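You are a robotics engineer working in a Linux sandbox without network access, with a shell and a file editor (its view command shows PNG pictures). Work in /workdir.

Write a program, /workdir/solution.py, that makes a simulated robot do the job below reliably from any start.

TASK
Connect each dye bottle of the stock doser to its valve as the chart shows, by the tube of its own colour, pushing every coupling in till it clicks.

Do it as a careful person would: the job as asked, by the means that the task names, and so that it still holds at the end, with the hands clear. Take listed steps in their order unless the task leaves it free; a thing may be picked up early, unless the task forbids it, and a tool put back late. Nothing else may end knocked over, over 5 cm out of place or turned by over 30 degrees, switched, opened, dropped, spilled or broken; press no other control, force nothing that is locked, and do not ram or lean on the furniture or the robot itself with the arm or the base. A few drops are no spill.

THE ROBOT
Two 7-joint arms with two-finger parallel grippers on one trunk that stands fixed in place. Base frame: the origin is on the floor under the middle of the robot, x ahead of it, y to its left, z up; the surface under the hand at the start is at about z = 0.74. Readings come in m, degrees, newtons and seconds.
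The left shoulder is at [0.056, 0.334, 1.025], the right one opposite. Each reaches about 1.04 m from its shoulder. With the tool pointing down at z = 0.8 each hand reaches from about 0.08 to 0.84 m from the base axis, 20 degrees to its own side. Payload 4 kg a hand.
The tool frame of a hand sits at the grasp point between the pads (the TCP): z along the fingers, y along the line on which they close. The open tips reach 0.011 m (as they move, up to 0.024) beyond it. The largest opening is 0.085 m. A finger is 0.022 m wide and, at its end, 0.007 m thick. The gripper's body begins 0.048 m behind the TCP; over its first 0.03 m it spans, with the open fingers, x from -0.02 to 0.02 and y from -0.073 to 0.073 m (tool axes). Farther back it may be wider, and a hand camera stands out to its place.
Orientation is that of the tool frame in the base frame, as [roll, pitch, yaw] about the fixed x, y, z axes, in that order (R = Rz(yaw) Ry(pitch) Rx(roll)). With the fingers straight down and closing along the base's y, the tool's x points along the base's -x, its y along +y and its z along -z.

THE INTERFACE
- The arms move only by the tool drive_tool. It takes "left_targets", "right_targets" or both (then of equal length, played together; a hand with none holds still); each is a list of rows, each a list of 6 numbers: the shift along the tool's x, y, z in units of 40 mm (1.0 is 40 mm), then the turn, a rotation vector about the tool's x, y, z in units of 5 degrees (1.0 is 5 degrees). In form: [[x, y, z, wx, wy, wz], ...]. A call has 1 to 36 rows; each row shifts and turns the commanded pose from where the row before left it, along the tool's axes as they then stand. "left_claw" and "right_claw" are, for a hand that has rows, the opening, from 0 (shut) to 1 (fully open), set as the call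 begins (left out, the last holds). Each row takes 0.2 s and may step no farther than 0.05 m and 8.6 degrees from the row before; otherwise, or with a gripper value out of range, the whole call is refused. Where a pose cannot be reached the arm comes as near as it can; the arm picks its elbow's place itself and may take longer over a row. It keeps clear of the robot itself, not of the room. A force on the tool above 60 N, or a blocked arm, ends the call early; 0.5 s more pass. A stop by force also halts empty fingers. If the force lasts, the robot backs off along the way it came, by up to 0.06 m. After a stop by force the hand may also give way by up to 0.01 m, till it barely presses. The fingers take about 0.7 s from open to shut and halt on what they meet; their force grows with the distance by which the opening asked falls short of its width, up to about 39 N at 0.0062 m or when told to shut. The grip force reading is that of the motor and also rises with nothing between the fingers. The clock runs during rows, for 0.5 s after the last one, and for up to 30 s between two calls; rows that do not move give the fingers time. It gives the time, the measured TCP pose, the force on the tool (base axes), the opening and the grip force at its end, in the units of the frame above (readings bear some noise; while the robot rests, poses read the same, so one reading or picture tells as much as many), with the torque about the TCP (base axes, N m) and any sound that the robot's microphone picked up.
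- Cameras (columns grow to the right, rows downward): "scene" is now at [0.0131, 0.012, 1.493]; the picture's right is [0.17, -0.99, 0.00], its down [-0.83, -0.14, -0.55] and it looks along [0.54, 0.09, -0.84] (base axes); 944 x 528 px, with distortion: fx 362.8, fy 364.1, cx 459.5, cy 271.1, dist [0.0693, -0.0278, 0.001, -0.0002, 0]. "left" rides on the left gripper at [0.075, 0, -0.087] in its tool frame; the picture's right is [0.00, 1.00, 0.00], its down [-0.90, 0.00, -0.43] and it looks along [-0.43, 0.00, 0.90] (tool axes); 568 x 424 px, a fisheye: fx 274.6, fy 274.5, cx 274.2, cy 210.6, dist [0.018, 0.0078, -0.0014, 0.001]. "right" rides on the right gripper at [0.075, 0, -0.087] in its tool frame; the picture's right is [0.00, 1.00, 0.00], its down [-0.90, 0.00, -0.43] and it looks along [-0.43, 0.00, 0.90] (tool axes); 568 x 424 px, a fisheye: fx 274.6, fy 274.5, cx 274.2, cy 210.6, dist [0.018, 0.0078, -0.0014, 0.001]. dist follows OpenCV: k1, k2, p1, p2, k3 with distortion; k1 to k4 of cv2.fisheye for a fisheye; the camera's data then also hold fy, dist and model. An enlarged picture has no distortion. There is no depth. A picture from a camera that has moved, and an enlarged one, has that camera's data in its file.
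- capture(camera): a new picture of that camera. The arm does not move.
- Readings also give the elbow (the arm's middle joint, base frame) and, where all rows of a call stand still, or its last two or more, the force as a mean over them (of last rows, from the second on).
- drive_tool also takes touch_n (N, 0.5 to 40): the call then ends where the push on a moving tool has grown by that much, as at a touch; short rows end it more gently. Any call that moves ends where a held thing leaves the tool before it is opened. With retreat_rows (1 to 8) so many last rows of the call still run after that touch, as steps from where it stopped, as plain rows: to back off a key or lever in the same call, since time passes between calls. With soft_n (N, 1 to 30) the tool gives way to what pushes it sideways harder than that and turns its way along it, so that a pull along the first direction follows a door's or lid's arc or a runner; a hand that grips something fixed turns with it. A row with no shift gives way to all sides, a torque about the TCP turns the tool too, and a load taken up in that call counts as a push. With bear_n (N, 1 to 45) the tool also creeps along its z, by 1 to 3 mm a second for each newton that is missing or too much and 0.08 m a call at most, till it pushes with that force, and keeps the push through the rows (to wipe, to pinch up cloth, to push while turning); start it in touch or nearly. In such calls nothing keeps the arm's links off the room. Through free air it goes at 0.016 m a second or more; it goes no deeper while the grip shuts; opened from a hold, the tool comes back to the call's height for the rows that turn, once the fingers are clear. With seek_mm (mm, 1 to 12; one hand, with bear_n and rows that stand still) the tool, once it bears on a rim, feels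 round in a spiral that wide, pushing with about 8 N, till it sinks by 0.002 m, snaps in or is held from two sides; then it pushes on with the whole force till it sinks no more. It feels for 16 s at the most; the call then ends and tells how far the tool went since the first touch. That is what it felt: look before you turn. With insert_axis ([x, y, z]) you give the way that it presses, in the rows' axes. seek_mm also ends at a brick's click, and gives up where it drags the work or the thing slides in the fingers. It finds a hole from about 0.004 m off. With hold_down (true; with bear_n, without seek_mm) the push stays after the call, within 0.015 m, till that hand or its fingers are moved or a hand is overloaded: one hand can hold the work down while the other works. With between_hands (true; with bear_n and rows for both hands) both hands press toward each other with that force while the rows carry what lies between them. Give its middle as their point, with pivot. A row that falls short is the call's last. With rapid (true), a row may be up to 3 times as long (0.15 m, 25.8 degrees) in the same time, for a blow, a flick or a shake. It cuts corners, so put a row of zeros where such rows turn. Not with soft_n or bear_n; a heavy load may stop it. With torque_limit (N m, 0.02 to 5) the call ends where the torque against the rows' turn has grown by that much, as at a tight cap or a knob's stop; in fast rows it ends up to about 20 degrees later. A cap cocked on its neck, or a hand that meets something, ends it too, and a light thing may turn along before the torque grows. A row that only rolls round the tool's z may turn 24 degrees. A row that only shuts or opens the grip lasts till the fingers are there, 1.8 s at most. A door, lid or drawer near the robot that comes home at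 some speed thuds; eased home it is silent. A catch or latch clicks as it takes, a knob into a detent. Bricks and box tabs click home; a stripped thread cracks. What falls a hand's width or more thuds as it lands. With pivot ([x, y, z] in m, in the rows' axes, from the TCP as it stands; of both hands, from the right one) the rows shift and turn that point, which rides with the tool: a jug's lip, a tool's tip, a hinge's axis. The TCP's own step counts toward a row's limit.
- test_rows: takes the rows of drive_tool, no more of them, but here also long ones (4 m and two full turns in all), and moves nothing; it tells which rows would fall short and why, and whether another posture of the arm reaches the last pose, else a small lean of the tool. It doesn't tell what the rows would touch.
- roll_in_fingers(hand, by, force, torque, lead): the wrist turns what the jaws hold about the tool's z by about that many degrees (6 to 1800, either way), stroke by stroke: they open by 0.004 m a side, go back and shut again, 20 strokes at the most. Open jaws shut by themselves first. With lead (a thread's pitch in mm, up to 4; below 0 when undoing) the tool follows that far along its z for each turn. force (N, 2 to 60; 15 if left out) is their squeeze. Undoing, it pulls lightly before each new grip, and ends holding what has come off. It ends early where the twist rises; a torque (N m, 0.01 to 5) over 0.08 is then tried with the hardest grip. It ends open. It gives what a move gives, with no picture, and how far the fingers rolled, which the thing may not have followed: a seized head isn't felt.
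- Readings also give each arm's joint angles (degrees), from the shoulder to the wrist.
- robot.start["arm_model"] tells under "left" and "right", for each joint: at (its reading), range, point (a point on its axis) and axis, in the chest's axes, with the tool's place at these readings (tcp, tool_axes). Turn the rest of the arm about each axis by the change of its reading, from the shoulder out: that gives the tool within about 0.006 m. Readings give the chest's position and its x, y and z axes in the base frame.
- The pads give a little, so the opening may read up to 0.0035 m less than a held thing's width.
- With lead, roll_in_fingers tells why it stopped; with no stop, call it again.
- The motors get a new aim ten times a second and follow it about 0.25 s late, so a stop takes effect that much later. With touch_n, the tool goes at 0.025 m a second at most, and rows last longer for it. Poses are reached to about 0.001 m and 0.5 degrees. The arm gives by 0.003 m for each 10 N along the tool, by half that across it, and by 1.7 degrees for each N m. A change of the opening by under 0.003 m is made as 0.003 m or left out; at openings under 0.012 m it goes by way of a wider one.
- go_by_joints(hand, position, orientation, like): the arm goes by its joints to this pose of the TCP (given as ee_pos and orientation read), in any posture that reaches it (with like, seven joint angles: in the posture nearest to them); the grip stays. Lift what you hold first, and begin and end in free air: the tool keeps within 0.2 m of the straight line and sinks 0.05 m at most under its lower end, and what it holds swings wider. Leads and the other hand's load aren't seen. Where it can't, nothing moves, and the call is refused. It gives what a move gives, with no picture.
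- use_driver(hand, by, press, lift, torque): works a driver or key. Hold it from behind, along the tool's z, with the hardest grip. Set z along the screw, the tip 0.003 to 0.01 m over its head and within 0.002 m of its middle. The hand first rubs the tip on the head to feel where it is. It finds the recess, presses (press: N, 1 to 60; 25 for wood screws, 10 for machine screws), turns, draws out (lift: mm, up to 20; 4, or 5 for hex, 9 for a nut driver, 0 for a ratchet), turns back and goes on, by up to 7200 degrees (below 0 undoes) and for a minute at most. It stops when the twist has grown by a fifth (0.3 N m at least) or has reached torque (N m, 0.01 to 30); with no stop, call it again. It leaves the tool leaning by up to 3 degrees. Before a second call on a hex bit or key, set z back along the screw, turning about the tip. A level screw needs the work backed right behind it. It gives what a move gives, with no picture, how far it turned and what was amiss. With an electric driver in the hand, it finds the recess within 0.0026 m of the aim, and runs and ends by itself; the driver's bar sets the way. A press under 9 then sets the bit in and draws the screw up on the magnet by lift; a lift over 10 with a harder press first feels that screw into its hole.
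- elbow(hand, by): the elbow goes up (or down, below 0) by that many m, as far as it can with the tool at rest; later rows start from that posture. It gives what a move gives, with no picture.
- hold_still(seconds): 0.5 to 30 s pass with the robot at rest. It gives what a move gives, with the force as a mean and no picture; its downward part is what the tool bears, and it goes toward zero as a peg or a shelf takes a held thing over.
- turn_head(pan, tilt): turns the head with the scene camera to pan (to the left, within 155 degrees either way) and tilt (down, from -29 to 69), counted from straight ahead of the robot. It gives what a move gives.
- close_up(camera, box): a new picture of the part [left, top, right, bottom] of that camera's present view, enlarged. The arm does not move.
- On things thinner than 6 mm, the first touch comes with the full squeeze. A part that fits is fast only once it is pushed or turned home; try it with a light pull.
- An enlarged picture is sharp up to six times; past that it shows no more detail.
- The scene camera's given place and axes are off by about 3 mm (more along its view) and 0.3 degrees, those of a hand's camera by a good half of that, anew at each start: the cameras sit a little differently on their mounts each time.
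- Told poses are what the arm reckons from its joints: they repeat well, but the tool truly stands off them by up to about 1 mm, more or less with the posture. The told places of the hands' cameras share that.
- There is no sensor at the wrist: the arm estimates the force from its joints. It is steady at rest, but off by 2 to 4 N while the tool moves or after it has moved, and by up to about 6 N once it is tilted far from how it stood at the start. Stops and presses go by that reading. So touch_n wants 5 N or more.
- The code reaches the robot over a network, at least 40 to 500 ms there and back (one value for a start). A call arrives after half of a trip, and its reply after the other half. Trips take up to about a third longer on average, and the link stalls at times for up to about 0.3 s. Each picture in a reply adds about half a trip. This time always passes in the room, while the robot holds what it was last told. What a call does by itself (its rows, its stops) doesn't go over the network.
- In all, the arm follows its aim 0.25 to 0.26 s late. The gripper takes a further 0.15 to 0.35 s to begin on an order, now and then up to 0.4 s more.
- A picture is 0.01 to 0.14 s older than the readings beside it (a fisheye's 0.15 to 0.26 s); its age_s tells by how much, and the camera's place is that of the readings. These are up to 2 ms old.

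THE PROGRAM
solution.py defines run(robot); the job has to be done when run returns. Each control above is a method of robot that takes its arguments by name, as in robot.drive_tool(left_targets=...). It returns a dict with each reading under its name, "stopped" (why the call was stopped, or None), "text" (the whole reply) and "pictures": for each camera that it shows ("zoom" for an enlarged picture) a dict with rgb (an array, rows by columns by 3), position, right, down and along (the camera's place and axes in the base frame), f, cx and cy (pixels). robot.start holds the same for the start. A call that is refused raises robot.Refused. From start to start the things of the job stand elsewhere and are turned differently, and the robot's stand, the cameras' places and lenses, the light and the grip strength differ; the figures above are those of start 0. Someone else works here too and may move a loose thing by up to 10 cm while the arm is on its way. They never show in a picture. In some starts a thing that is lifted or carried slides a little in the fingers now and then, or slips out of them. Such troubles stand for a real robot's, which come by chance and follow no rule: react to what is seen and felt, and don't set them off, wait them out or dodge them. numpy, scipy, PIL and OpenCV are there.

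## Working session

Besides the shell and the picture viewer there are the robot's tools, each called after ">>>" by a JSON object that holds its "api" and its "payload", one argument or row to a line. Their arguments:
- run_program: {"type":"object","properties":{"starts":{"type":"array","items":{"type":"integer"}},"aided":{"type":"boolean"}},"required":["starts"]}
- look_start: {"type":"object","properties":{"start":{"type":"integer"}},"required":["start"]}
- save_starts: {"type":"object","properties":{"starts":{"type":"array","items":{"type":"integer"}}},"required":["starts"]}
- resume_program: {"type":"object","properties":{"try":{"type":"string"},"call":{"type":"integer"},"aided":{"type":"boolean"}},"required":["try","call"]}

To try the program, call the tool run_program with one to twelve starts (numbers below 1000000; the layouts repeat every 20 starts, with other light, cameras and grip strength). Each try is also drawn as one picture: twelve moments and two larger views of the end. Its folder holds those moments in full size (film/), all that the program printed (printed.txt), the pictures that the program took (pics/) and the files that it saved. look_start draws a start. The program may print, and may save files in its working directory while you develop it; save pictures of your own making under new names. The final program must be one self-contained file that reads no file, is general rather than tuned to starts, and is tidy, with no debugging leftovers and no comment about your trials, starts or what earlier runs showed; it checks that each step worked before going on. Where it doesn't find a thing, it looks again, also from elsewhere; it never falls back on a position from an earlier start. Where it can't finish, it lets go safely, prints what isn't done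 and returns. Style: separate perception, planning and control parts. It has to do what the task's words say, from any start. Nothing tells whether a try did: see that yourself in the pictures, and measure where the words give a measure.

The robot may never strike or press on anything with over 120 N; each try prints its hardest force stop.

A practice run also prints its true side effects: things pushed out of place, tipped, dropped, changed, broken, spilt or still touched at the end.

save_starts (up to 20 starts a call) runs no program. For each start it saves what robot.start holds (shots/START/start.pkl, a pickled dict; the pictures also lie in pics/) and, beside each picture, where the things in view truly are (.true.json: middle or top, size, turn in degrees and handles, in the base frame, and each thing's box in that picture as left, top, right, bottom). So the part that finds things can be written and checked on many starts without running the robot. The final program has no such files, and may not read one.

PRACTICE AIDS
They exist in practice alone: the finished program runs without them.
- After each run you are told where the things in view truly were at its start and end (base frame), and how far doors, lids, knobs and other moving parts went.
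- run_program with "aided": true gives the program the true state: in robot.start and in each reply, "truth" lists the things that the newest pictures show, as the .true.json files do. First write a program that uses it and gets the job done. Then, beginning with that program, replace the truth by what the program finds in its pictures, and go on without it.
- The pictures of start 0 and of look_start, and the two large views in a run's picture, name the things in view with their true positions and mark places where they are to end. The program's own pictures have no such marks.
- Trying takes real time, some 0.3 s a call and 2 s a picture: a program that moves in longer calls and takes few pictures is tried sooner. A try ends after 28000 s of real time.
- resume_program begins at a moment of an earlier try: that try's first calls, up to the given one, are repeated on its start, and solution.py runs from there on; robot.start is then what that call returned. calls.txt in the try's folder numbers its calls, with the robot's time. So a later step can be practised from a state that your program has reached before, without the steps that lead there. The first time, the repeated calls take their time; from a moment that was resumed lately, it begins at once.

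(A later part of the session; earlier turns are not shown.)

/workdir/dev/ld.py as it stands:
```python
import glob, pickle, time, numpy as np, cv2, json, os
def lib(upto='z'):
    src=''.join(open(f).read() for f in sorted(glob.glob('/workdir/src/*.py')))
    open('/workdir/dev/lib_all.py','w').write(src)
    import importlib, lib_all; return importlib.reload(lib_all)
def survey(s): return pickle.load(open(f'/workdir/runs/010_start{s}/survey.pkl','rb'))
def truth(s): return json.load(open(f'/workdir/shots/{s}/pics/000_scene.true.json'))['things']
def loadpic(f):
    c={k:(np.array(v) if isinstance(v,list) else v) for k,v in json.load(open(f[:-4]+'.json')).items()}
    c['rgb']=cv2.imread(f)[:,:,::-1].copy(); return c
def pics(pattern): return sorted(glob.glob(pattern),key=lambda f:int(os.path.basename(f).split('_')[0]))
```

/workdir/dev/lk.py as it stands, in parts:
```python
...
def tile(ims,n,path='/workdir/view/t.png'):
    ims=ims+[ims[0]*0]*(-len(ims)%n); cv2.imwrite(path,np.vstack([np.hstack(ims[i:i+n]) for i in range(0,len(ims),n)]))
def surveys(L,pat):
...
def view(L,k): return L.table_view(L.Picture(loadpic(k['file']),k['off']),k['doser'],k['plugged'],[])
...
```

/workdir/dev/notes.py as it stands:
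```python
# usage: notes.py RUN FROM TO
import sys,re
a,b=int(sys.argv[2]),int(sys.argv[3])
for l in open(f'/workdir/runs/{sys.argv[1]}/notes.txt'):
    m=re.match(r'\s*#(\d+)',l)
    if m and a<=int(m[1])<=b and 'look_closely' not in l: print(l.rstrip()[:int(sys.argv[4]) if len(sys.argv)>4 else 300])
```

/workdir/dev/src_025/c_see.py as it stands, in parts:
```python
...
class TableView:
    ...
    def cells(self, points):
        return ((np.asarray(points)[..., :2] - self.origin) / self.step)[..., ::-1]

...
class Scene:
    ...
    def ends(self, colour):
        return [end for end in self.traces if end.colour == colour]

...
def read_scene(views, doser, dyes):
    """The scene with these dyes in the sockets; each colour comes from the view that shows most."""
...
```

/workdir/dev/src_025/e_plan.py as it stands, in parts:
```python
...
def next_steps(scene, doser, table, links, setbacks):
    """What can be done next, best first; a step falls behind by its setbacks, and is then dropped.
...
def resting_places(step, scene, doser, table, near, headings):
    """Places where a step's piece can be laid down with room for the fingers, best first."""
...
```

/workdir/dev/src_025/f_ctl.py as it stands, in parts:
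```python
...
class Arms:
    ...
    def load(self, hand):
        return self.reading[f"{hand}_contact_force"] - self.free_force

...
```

View /workdir/view/t.png

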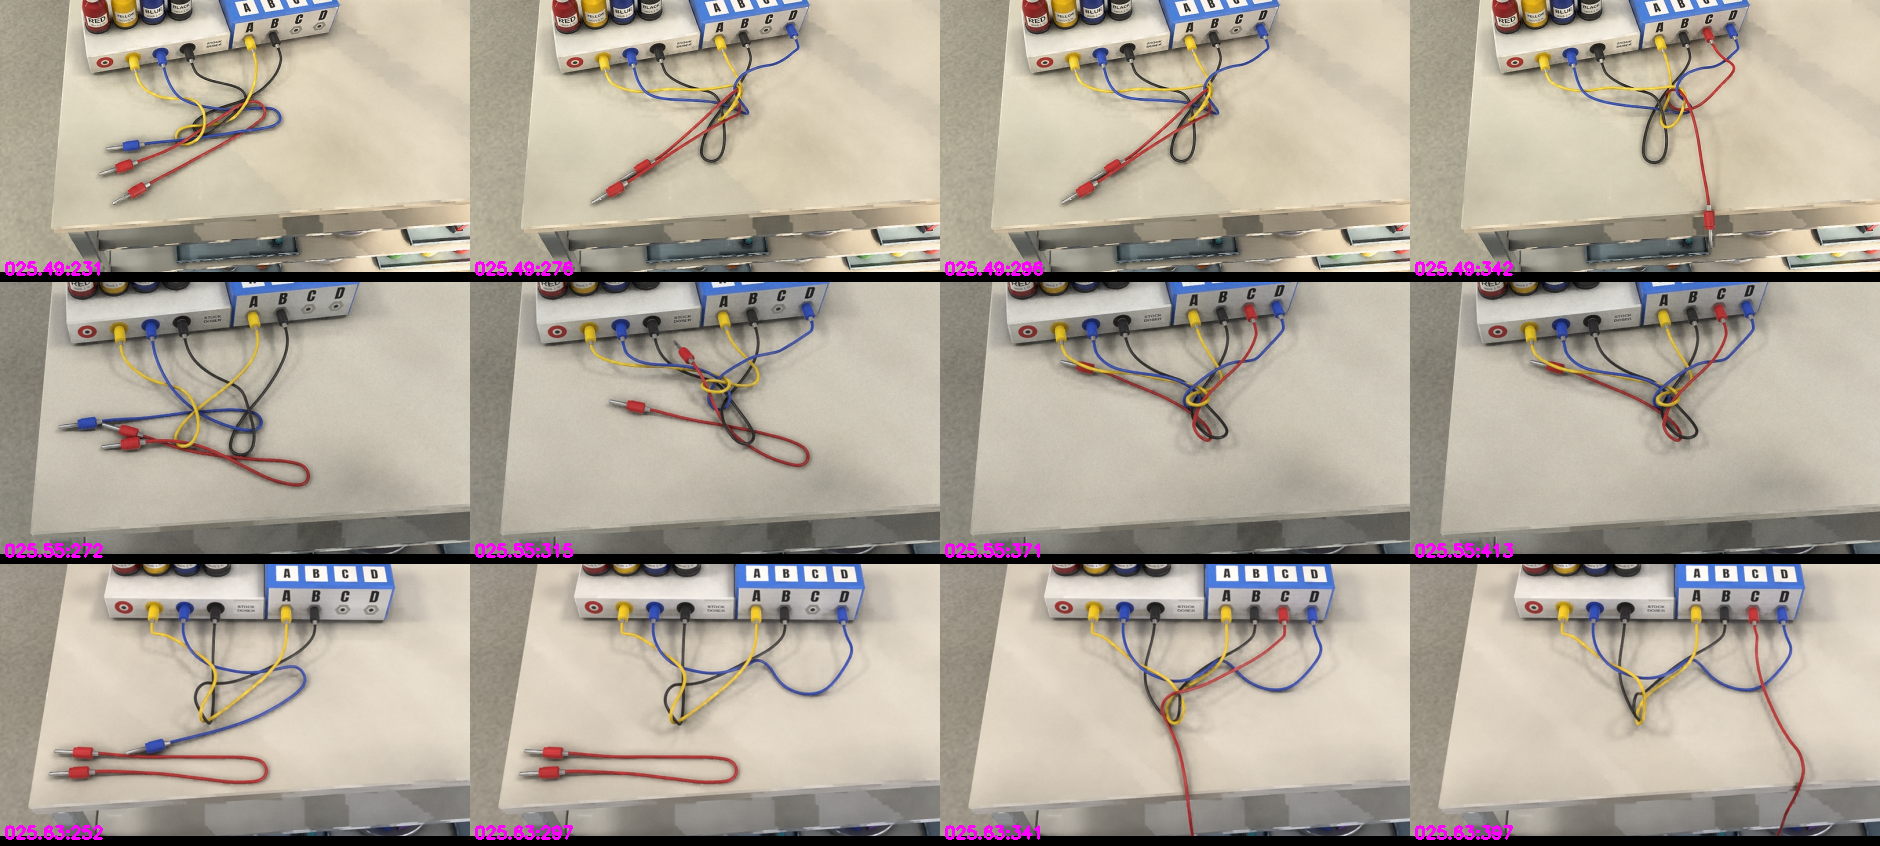

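```bash
cd /workdir && python dev/notes.py 025_start49 336 410 330 | cut -c1-330; python dev/notes.py 025_start55 313 440 330 | cut -c1-300; cat dev/t_grasp.py
```

```text
  #336 t=720.0 None ['heard: snap']
#337-337 leave_in[right -0.1615] -> None P(0.5967,-0.2745,0.7919,8.3,11.3) w0.0168 g37.7 F[-1.4, -1.1, -7.0] t721.1
#338-340 withdraw[right] -> None P(0.4004,-0.4809,1.0196,-44.7,-0.1) w0.0852 g0.0 F[0.3, 0.7, 0.3] t741.7
#340-341 survey[] -> None plugged [-0.2095, -0.1615, -0.1135, -0.0655, 0.054, 0.106, 0.158] red(0.253,-0.207,0.7485,172,0,s1.49)L98
#341-342 choose_hand[<plug red(0.253,-0.207,0.7485,172,0,s1.49) 0.21>] -> [right [P(0.2445,-0.2663,0.8650,-188.5,0.0) P(0.1841,-0.1966,0.8650,-188.5,0.0) P(0.2622,-0.1476,0.8650,-188.5,0.0)] True]
#352-358 choose_grasp[right <plug red(0.253,-0.207,0.7485,172,0,s1.49) 0.21> 206xG(r8.5,d4.0,l-8,r0,o27,c0.08)] TROUBLE there is no room for the fingers at the red tube's end
#342-358 do[<plug red(0.253,-0.207,0.7485,172,0,s1.49) 0.21> right [P(0.2445,-0.2663,0.8650,-188.5,0.0) P(0.1841,-0.1966,0.8650,-188.5,0.0) P(0.2622,-0.1476,0.8650,-188.5,0.0)] True] TROUBLE there is no room for the fingers at the red tube's end
#358-359 let_go[right] -> None P(0.2627,-0.1476,0.8650,-188.3,-0.2) w0.04 g0.1 F[-0.7, -0.6, -0.6] t766.0
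#359-363 withdraw[right] -> None P(0.3997,-0.4798,1.0203,-45.0,0.1) w0.0848 g0.0 F[-1.1, -1.1, 1.0] t791.7
#363-364 survey[] -> None plugged [-0.2095, -0.1615, -0.1135, -0.0655, 0.054, 0.106, 0.158] red(0.254,-0.207,0.7485,172,0,s1.49)L97
#364-365 choose_hand[<plug red(0.254,-0.207,0.7485,172,0,s1.49) 0.21>] -> [right [P(0.2455,-0.2665,0.8650,-188.5,0.0) P(0.1851,-0.1969,0.8650,-188.5,0.0) P(0.2632,-0.1479,0.8650,-188.5,0.0)] True]
#375-381 choose_grasp[right <plug red(0.254,-0.207,0.7485,172,0,s1.49) 0.21> 98xG(r2.5,d6.8,l-23,r0,o15,c2.10)] TROUBLE there is no room for the fingers at the red tube's end
#365-381 do[<plug red(0.254,-0.207,0.7485,172,0,s1.49) 0.21> right [P(0.2455,-0.2665,0.8650,-188.5,0.0) P(0.1851,-0.1969,0.8650,-188.5,0.0) P(0.2632,-0.1479,0.8650,-188.5,0.0)] True] TROUBLE there is no room for the fingers at the red tube's end
#381-382 let_go[right] -> None P(0.2633,-0.1470,0.8648,-188.2,-0.1) w0.0404 g0.1 F[-0.7, -0.5, 0.6] t815.4
#382-385 withdraw[right] -> None P(0.4002,-0.4802,1.0200,-44.8,-0.5) w0.0848 g0.1 F[-1.6, 0.1, -0.4] t835.5
#385-386 survey[] -> None plugged [-0.2095, -0.1615, -0.1135, -0.0655, 0.054, 0.106, 0.158] red(0.253,-0.207,0.7485,172,0,s1.49)L98
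#386-387 choose_hand[<draw red(0.319,-0.213,0.7485,-2,0,s0.00) None>] -> [right [P(0.3221,-0.1535,0.8650,-2.5,0.0) P(0.3894,-0.2165,0.8650,-2.5,0.0) P(0.3168,-0.2733,0.8650,-2.5,0.0)] False]
#397-403 choose_grasp[right <draw red(0.319,-0.213,0.7485,-2,0,s0.00) None> 270xG(r2.5,d6.8,l25,r0,o15,c2.10)] TROUBLE there is no room for the fingers at the red tube's end
#387-403 do[<draw red(0.319,-0.213,0.7485,-2,0,s0.00) None> right [P(0.3221,-0.1535,0.8650,-2.5,0.0) P(0.3894,-0.2165,0.8650,-2.5,0.0) P(0.3168,-0.2733,0.8650,-2.5,0.0)] False] TROUBLE there is no room for the fingers at the red tube's end
#403-404 let_go[right] -> None P(0.3221,-0.1529,0.8658,-2.8,-0.1) w0.04 g0.0 F[-0.6, -0.1, 0.8] t855.7
#404-406 withdraw[right] -> None P(0.3995,-0.4810,1.0196,-44.9,-0.3) w0.0848 g0.2 F[-0.3, 0.7, 0.5] t874.3
#406-407 survey[] -> None plugged [-0.2095, -0.1615, -0.1135, -0.0655, 0.054, 0.106, 0.158] red(0.254,-0.207,0.7485,172,0,s1.49)L97
#407-408 choose_hand[<plug red(0.254,-0.207,0.7485,172,0,s1.49) 0.21>] -> [right [P(0.2452,-0.2665,0.8650,-188.5,0.0) P(0.1848,-0.1969,0.8650,-188.5,0.0) P(0.2629,-0.1479,0.8650,-188.5,0.0)] True]
#408-424 do[<plug red(0.254,-0.207,0.7485,172,0,s1.49) 0.21> right [P(0.2452,-0.2665,0.8650,-188.5,0.0) P(0.1848,-0.1969,0.8650,-188.5,0.0) P(0.2629,-0.1479,0.8650,-188.5,0.0)] True] TROUBLE there is no room for the fingers at the red tube's end
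#313-314 survey[] -> None plugged [-0.2095, -0.1135, -0.0655, 0.054, 0.106, 0.158] red(0.505,-0.015,0.7485,72,0,s1.42)L104 red(0.598,-0.102,0.7485,27,0,s1.28)L102
#314-315 choose_hand[<plug red(0.598,-0.102,0.7485,27,0,s1.28) -0.1615>] -> [right [P(0.5710,-0.0487,0.8650,27.0,0.0) P(0.6606,-0.0704,0.8650,27.0,0.0) P(0.6255,-0.1556,0.8650,27.0,0.0)] True]
#325-326 choose_grasp[right <plug red(0.598,-0.102,0.7485,27,0,s1.28) -0.1615> 660xG(r8.5,d5.5,l1,r12,o24,c1.06)] -> G(r8.5,d5.5,l1,r12,o24,c1.06)
#326-330 pick[right G(r8.5,d5.5,l1,r12,o24,c1.06)] -> None P(0.5906,-0.1034,0.7869,22.2,1.0) w0.0167 g41.5 F[0.2, -0.2, 2.2] t704.8 err(3.1,0.1,2.4,tilt77,dip11)
#330-331 carry[right P(0.5938,-0.2687,0.7907,3.8,12.0)] -> None P(0.5936,-0.2685,0.7915,4.1,12.1) w0.0167 g41.8 F[1.4, 0.1, 0.6] t715.9
#331-333 check_hold[right H(2.7,17.5,12.0) red] -> [pic H(3.0,17.4,15.3)] geo err(1.1,0.3,3.1,tilt87,dip-0) new err(0.8,0.3,2.5,tilt87,dip3) read [-0.0003 3.24]
  #335 t=723.1 stopped in row 9 (right hand): the force on the tool changed by as much as was asked; the commanded pose now lies on the row's line, as far along as the tool got ["stopped in row 9 (right hand): the force on the tool changed by as much as was asked; the commanded pose now lies on the 
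  #336 t=727.8 stopped in row 1 (right hand): it sank and bears again, or is held from two sides; the commanded pose is now the measured one ['the right tool went since the first touch: [0.0093, 0.0015, 0.0005]', 'stopped in row 1 (right hand): it sank and bears again, or is held from two sides; the
#334-336 enter[right D(0.6610,-0.1023,3.82) -0.1615 H(3.0,17.4,15.3)] -> True P(0.6356,-0.2656,0.7907,3.9,14.6) w0.0167 g41.9 F[0.0, 0.4, -0.9] t727.8
  #356 doser truth ([0.721, -0.098, 0.812], -86.0)
  #357 doser truth ([0.722, -0.098, 0.812], -85.0)
  #357 t=748.1 None ['heard: snap']
#336-358 push_home[right H(3.0,17.4,15.3) 28] -> None n22 peak25 gap-37.1 click
#358-358 leave_in[right -0.1615] -> None P(0.6584,-0.2647,0.7933,4.1,14.1) w0.0167 g41.2 F[-3.8, -0.9, -3.8] t749.1
#330-359 plug_in[right <plug red(0.598,-0.102,0.7485,27,0,s1.28) -0.1615> H(2.7,17.5,12.0)] -> None P(0.6584,-0.2646,0.7934,4.2,14.2) w0.0265 g0.1 F[0.3, -0.5, 0.5] t751.1
#315-359 do[<plug red(0.598,-0.102,0.7485,27,0,s1.28) -0.1615> right [P(0.5710,-0.0487,0.8650,27.0,0.0) P(0.6606,-0.0704,0.8650,27.0,0.0) P(0.6255,-0.1556,0.8650,27.0,0.0)] True] -> None
#359-361 withdraw[right] -> None P(0.4006,-0.4797,1.0189,-45.4,-0.3) w0.0853 g0.2 F[-0.1, 1.0, 0.6] t770.4
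#361-370 survey[] -> None plugged [-0.2095, -0.1615, -0.1135, -0.0655, 0.054, 0.106, 0.158] red(0.587,0.014,0.7485,68,0,s0.92)L4
#370-371 choose_hand[<plug red(0.587,0.014,0.7485,68,0,s0.92) 0.21>] -> [left [P(0.5317,0.0368,0.8650,67.8,0.0) P(0.6138,0.0789,0.8650,67.8,0.0) P(0.6428,-0.0086,0.8650,67.8,0.0)] True]
#381-381 choose_grasp[left <plug red(0.587,0.014,0.7485,68,0,s0.92) 0.21> 297xG(r3.0,d6.8,l8,r22,o16,c6.93)] TROUBLE there is no room for the fingers at the red tube's end
#371-381 do[<plug red(0.587,0.014,0.7485,68,0,s0.92) 0.21> left [P(0.5317,0.0368,0.8650,67.8,0.0) P(0.6138,0.0789,0.8650,67.8,0.0) P(0.6428,-0.0086,0.8650,67.8,0.0)] True] TROUBLE there is no room for the fingers at the red tube's end
#381-382 let_go[left] -> None P(0.6433,-0.0085,0.8650,67.7,0.2) w0.0394 g0.1 F[-1.1, 2.3, 0.6] t808.5
#382-384 withdraw[left] -> None P(0.4011,0.4804,1.0193,45.3,0.0) w0.0847 g0.1 F[-0.5, -0.4, 1.3] t836.0
#384-393 survey[] -> None plugged [-0.2095, -0.1615, -0.1135, -0.0655, 0.054, 0.106, 0.158] red(0.587,0.015,0.7485,68,0,s0.92)L4
#393-394 choose_hand[<plug red(0.587,0.015,0.7485,68,0,s0.92) 0.21>] -> [left [P(0.5320,0.0376,0.8650,67.8,0.0) P(0.6140,0.0796,0.8650,67.8,0.0) P(0.6430,-0.0079,0.8650,67.8,0.0)] True]
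#404-404 choose_grasp[left <plug red(0.587,0.015,0.7485,68,0,s0.92) 0.21> 266xG(r8.5,d6.8,l0,r0,o26,c6.72)] TROUBLE there is no room for the fingers at the red tube's end
#394-404 do[<plug red(0.587,0.015,0.7485,68,0,s0.92) 0.21> left [P(0.5320,0.0376,0.8650,67.8,0.0) P(0.6140,0.0796,0.8650,67.8,0.0) P(0.6430,-0.0079,0.8650,67.8,0.0)] True] TROUBLE there is no room for the fingers at the red tube's end
#404-405 let_go[left] -> None P(0.6432,-0.0077,0.8647,67.8,0.0) w0.0394 g0.1 F[-1.8, 0.6, -1.1] t872.8
#405-407 withdraw[left] -> None P(0.4008,0.4799,1.0196,44.9,0.1) w0.0847 g0.0 F[0.0, -0.1, 1.0] t900.6
#407-412 survey[] -> None plugged [-0.2095, -0.1615, -0.1135, -0.0655, 0.054, 0.106, 0.158] red(0.451,-0.161,0.7485,16,0,s0.81)L1
#412-413 choose_hand[<plug red(0.451,-0.161,0.7485,16,0,s0.81) 0.21>] -> [right [P(0.4352,-0.1033,0.8650,15.5,0.0) P(0.5187,-0.1424,0.8650,15.5,0.0) P(0.4673,-0.2190,0.8650,15.5,0.0)] True]
#413-423 do[<plug red(0.451,-0.161,0.7485,16,0,s0.81) 0.21> right [P(0.4352,-0.1033,0.8650,15.5,0.0) P(0.5187,-0.1424,0.8650,15.5,0.0) P(0.4673,-0.2190,0.8650,15.5,0.0)] True] TROUBLE the red coupling is not where it was seen
#423-424 let_go[right] -> None P(0.4357,-0.1042,0.8654,15.7,0.1) w0.0394 g0.0 F[2.3, -0.1, -0.1] t926.9
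#424-426 withdraw[right] -> None P(0.4010,-0.4797,1.0205,-44.8,0.2) w0.0847 g0.0 F[1.1, 1.0, 0.8] t946.8
#426-435 survey[] -> None plugged [-0.2095, -0.1615, -0.1135, -0.0655, 0.054, 0.106, 0.158] red(0.588,0.015,0.7485,68,0,s0.90)L4
#435-436 choose_hand[<plug red(0.588,0.015,0.7485,68,0,s0.90) 0.21>] -> [left [P(0.5319,0.0371,0.8650,68.5,0.0) P(0.6134,0.0802,0.8650,68.5,0.0) P(0.6436,-0.0069,0.8650,68.5,0.0)] True]
#436-446 do[<plug red(0.588,0.015,0.7485,68,0,s0.90) 0.21> left [P(0.5319,0.0371,0.8650,68.5,0.0) P(0.6134,0.0802,0.8650,68.5,0.0) P(0.6436,-0.0069,0.8650,68.5,0.0)] True] TROUBLE there is no room for the fingers at the red tube's end
from looks import *; import sys; L=lib(); ims=[]
for k in looks(L,sys.argv[1]):
    if len(k['pics'])<3: continue
    t=time.time(); C=close(L,k); t1=time.time(); c=C.coupling_like(k['seen']); g=None
    if c:
        G=L.ranked_grasps(C,L.coupling_handles(c,C),c.heading,[],c)
        g=next((g for g in G if L.clear_of(k['doser'],k['plugged'],g.path(.865))),None)
    print(k['tag'],f'{t1-t:.1f} {time.time()-t1:.1f}s',end=' | '); ims.append(drawgrasp(L,C,g,tag=k['tag']))
tile(ims[:20],5)
```

```bash
cd /workdir && python - <<'E'
import pickle
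st,LOG=pickle.load(open('/workdir/runs/025_start49/log.pkl','rb'))
LOG=[x for x in LOG if isinstance(x[2],dict)]
for i in (351,352,353,357,375,380,397,398,402):
    n,kw,q=LOG[i]; print(i,n,q.get('right_joint angles'),q['text'][:500] if n=='test_rows' else '')
print(LOG[350][2].get('right_joint angles'),LOG[349][2].get('right_joint angles'),LOG[395][2].get('right_joint angles'))
print([j for j in st['arm_model']['right']['range']])
import glob,re
from collections import Counter
C=Counter()
for d in glob.glob('/workdir/runs/02[015]_*'):
    for n,kw,q in pickle.load(open(d+'/log.pkl','rb'))[1]:
        if n=='test_rows' and isinstance(q,dict): C[re.sub(r'[-\d.]+','N',q['text'])[:230]]+=1
for k,v in C.most_common(14): print(v,k)
E
```

```text
351 capture None 
352 test_rows None right hand would fall short: row 2, 3 (row 2: joint 4 at its end (1 is at the shoulder); short by 0.041 m and 0.0 degrees; no clear posture reaches the last pose from here; it does with the tool turned by [-15.0, 0.0, -2.0] degrees about the base axes)
353 test_rows None right hand would fall short: row 2, 3 (row 2: joint 4 at its end (1 is at the shoulder); short by 0.04 m and 0.0 degrees; no clear posture reaches the last pose from here; it does with the tool turned by [-15.0, 0.0, -2.0] degrees about the base axes)
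357 test_rows None right hand would fall short: row 1, 2, 3 (row 1: joint 4 at its end (1 is at the shoulder); short by 0.009 m and 2.0 degrees; no clear posture reaches the last pose from here; it does with the tool turned by [-15.0, 0.0, -3.0] degrees about the base axes)
375 test_rows None right hand would fall short: row 1, 2, 3 (row 1: joint 4 at its end (1 is at the shoulder); short by 0.022 m and 9.0 degrees; no clear posture reaches the last pose from here; it does with the tool turned by [-10.0, 10.0, -4.0] degrees about the base axes)
380 test_rows None right hand would fall short: row 1, 2, 3 (row 1: joint 4 at its end (1 is at the shoulder); short by 0.022 m and 9.0 degrees; no clear posture reaches the last pose from here; it does with the tool turned by [-10.0, 10.0, -4.0] degrees about the base axes)
397 test_rows None right hand would fall short: row 1, 2, 3 (row 1: joint 4 at its end (1 is at the shoulder); short by 0.025 m and 8.0 degrees; no clear posture reaches the last pose from here; it does with the tool turned by [-10.0, 10.0, -4.0] degrees about the base axes)
398 test_rows None right hand would fall short: row 1, 2, 3 (row 1: joint 4 at its end (1 is at the shoulder); short by 0.02 m and 7.0 degrees; no clear posture reaches the last pose from here; it does with the tool turned by [-10.0, 10.0, -4.0] degrees about the base axes)
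402 test_rows None right hand would fall short: row 1, 2, 3 (row 1: joint 4 at its end (1 is at the shoulder); short by 0.005 m and 2.0 degrees; no clear posture reaches the last pose from here; it does with the tool turned by [-14.0, -1.0, -5.0] degrees about the base axes)
[-86.6, -28.9, -105.6, 131.4, -39.4, 47.3, -0.4] [-86.5, -29.1, -105.7, 131.2, -39.3, 47.5, -0.6] [-17.6, 57.3, -91.6, 123.5, 60.9, 74.0, 75.1]
[[-175.0, 175.0], [-126.0, 126.0], [-175.0, 175.0], [2.0, 145.0], [-175.0, 175.0], [-117.0, 117.0], [-175.0, 175.0]]
1160 every row is in reach
71 left hand would fall short: row N, N, N (row N: joint N at its end (N is at the shoulder); short by N m and N degrees; another posture of the arm reaches the last pose)
65 right hand would fall short: row N, N, N (row N: joint N at its end (N is at the shoulder); short by N m and N degrees; no clear posture reaches the last pose from here; it does with the tool turned by [N, N, N] degrees about the 
55 left hand would fall short: row N, N, N (row N: joint N, N at its end (N is at the shoulder); short by N m and N degrees; another posture of the arm reaches the last pose)
33 right hand would fall short: row N, N (row N: joint N at its end (N is at the shoulder); short by N m and N degrees; another posture of the arm reaches the last pose)
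24 right hand would fall short: row N, N, N (row N: joint N at its end (N is at the shoulder); short by N m and N degrees; another posture of the arm reaches the last pose)
21 right hand would fall short: row N, N, N, N (row N: joint N at its end (N is at the shoulder); short by N m and N degrees; another posture of the arm reaches the last pose)
21 right hand would fall short: row N, N (row N: joint N at its end (N is at the shoulder); short by N m and N degrees; no clear posture reaches the last pose from here; it does with the tool turned by [N, N, N] degrees about the bas
16 right hand would fall short: row N, N, N, N, N (row N: joint N at its end (N is at the shoulder); short by N m and N degrees; another posture of the arm reaches the last pose)
13 left hand would fall short: row N, N, N, N (row N: joint N, N at its end (N is at the shoulder); short by N m and N degrees; another posture of the arm reaches the last pose)
12 right hand would fall short: row N, N (row N: joint N, N at its end (N is at the shoulder); short by N m and N degrees; another posture of the arm reaches the last pose)
12 left hand would fall short: row N, N, N (row N: joint N at its end (N is at the shoulder); short by N m and N degrees; no clear posture reaches the last pose from here; it does with the tool turned by [N, N, N] degrees about the b
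12 left hand would fall short: row N, N, N, N (row N: joint N at its end (N is at the shoulder); short by N m and N degrees; no clear posture reaches the last pose from here; it does with the tool turned by [N, N, N] degrees about th
11 right hand would fall short: row N, N, N, N (row N: the arm would meet the robot's body; short by N m and N degrees; no clear posture reaches the last pose from here; it does with the tool turned by [N, N, N] degrees about the bas
```

```bash
cd /workdir/dev && cat > t_tr.py <<'E'
# usage: t_tr.py RUN:call ... ; table view with traces and the planned draw/find steps
from lk import *; L=lib(); from collections import Counter
ims=[]
for a in sys.argv[1:]:
    run,n=a.split(':'); pat=run.replace('.','_start')
    k=[k for k in surveys(L,pat) if int(k['tag'].split('#')[1])<=int(n)][-1]; S=pickle.load(open(f'/workdir/runs/{pat}/states.pkl','rb'))[int(k['tag'].split('#')[1])]
    v=view(L,k); D=k['doser']; sc=L.read_scene([v],D,k['plugged'])
    im=cv2.resize(np.uint8(v.rgb[:,:,::-1]),None,fx=1,fy=1); px=lambda p:tuple(np.int32(v.cells(p)))
    cv2.polylines(im,[np.int32(v.cells(np.c_[S['table'][:,0],np.zeros(len(S['table']))]))],True,(0,160,0),1)
    steps=[s for s in L.next_steps(sc,D,S['table'],S['links'],Counter())]
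    col=steps[0].piece.colour if steps else 'red'
    for e in sc.ends(col):
        for p in sc.traces[e][::2]: cv2.circle(im,px(p),1,(0,255,0) if e in sc.loose else (255,255,0),-1)
    print(a,[(s.key[-1],len(sc.traces.get(s.piece,[])),round(s.slack,2)) for s in steps if s.piece.colour==col])
    for s in steps:
        if s.slot or s.piece.colour!=col: continue
        p=L.resting_places(s,sc,D,S['table'],s.goal,[s.piece.heading])[0]
        cv2.arrowedLine(im,px(s.piece.centre),px(p.centre),(255,0,255),1,tipLength=.1); cv2.circle(im,px(s.goal),4,(255,0,255),1)
    im=np.ascontiguousarray(im[::-1,::-1][60:640,110:830]); im=cv2.resize(im,None,fx=.85,fy=.85,interpolation=cv2.INTER_AREA); cv2.putText(im,a,(4,16),0,.55,(255,0,255),2); ims.append(im)
tile(ims,3)
E
python t_tr.py 025.55:371 025.49:342 025.63:341 025.63:397 021.47:146 021.58:230
```

```text
025.55:371 [('find', 0, np.float64(0.24))]
025.49:342 [('plug', 98, 0.53), ('draw', 0, np.float64(0.49))]
025.63:341 [('plug', 96, 0.53), ('draw', 0, np.float64(0.45))]
025.63:397 [('plug', 1, 0.53)]
021.47:146 [('plug', 101, 0.53), ('draw', 0, np.float64(0.49))]
021.58:230 [('plug', 101, 0.53), ('draw', 0, np.float64(0.41))]
```

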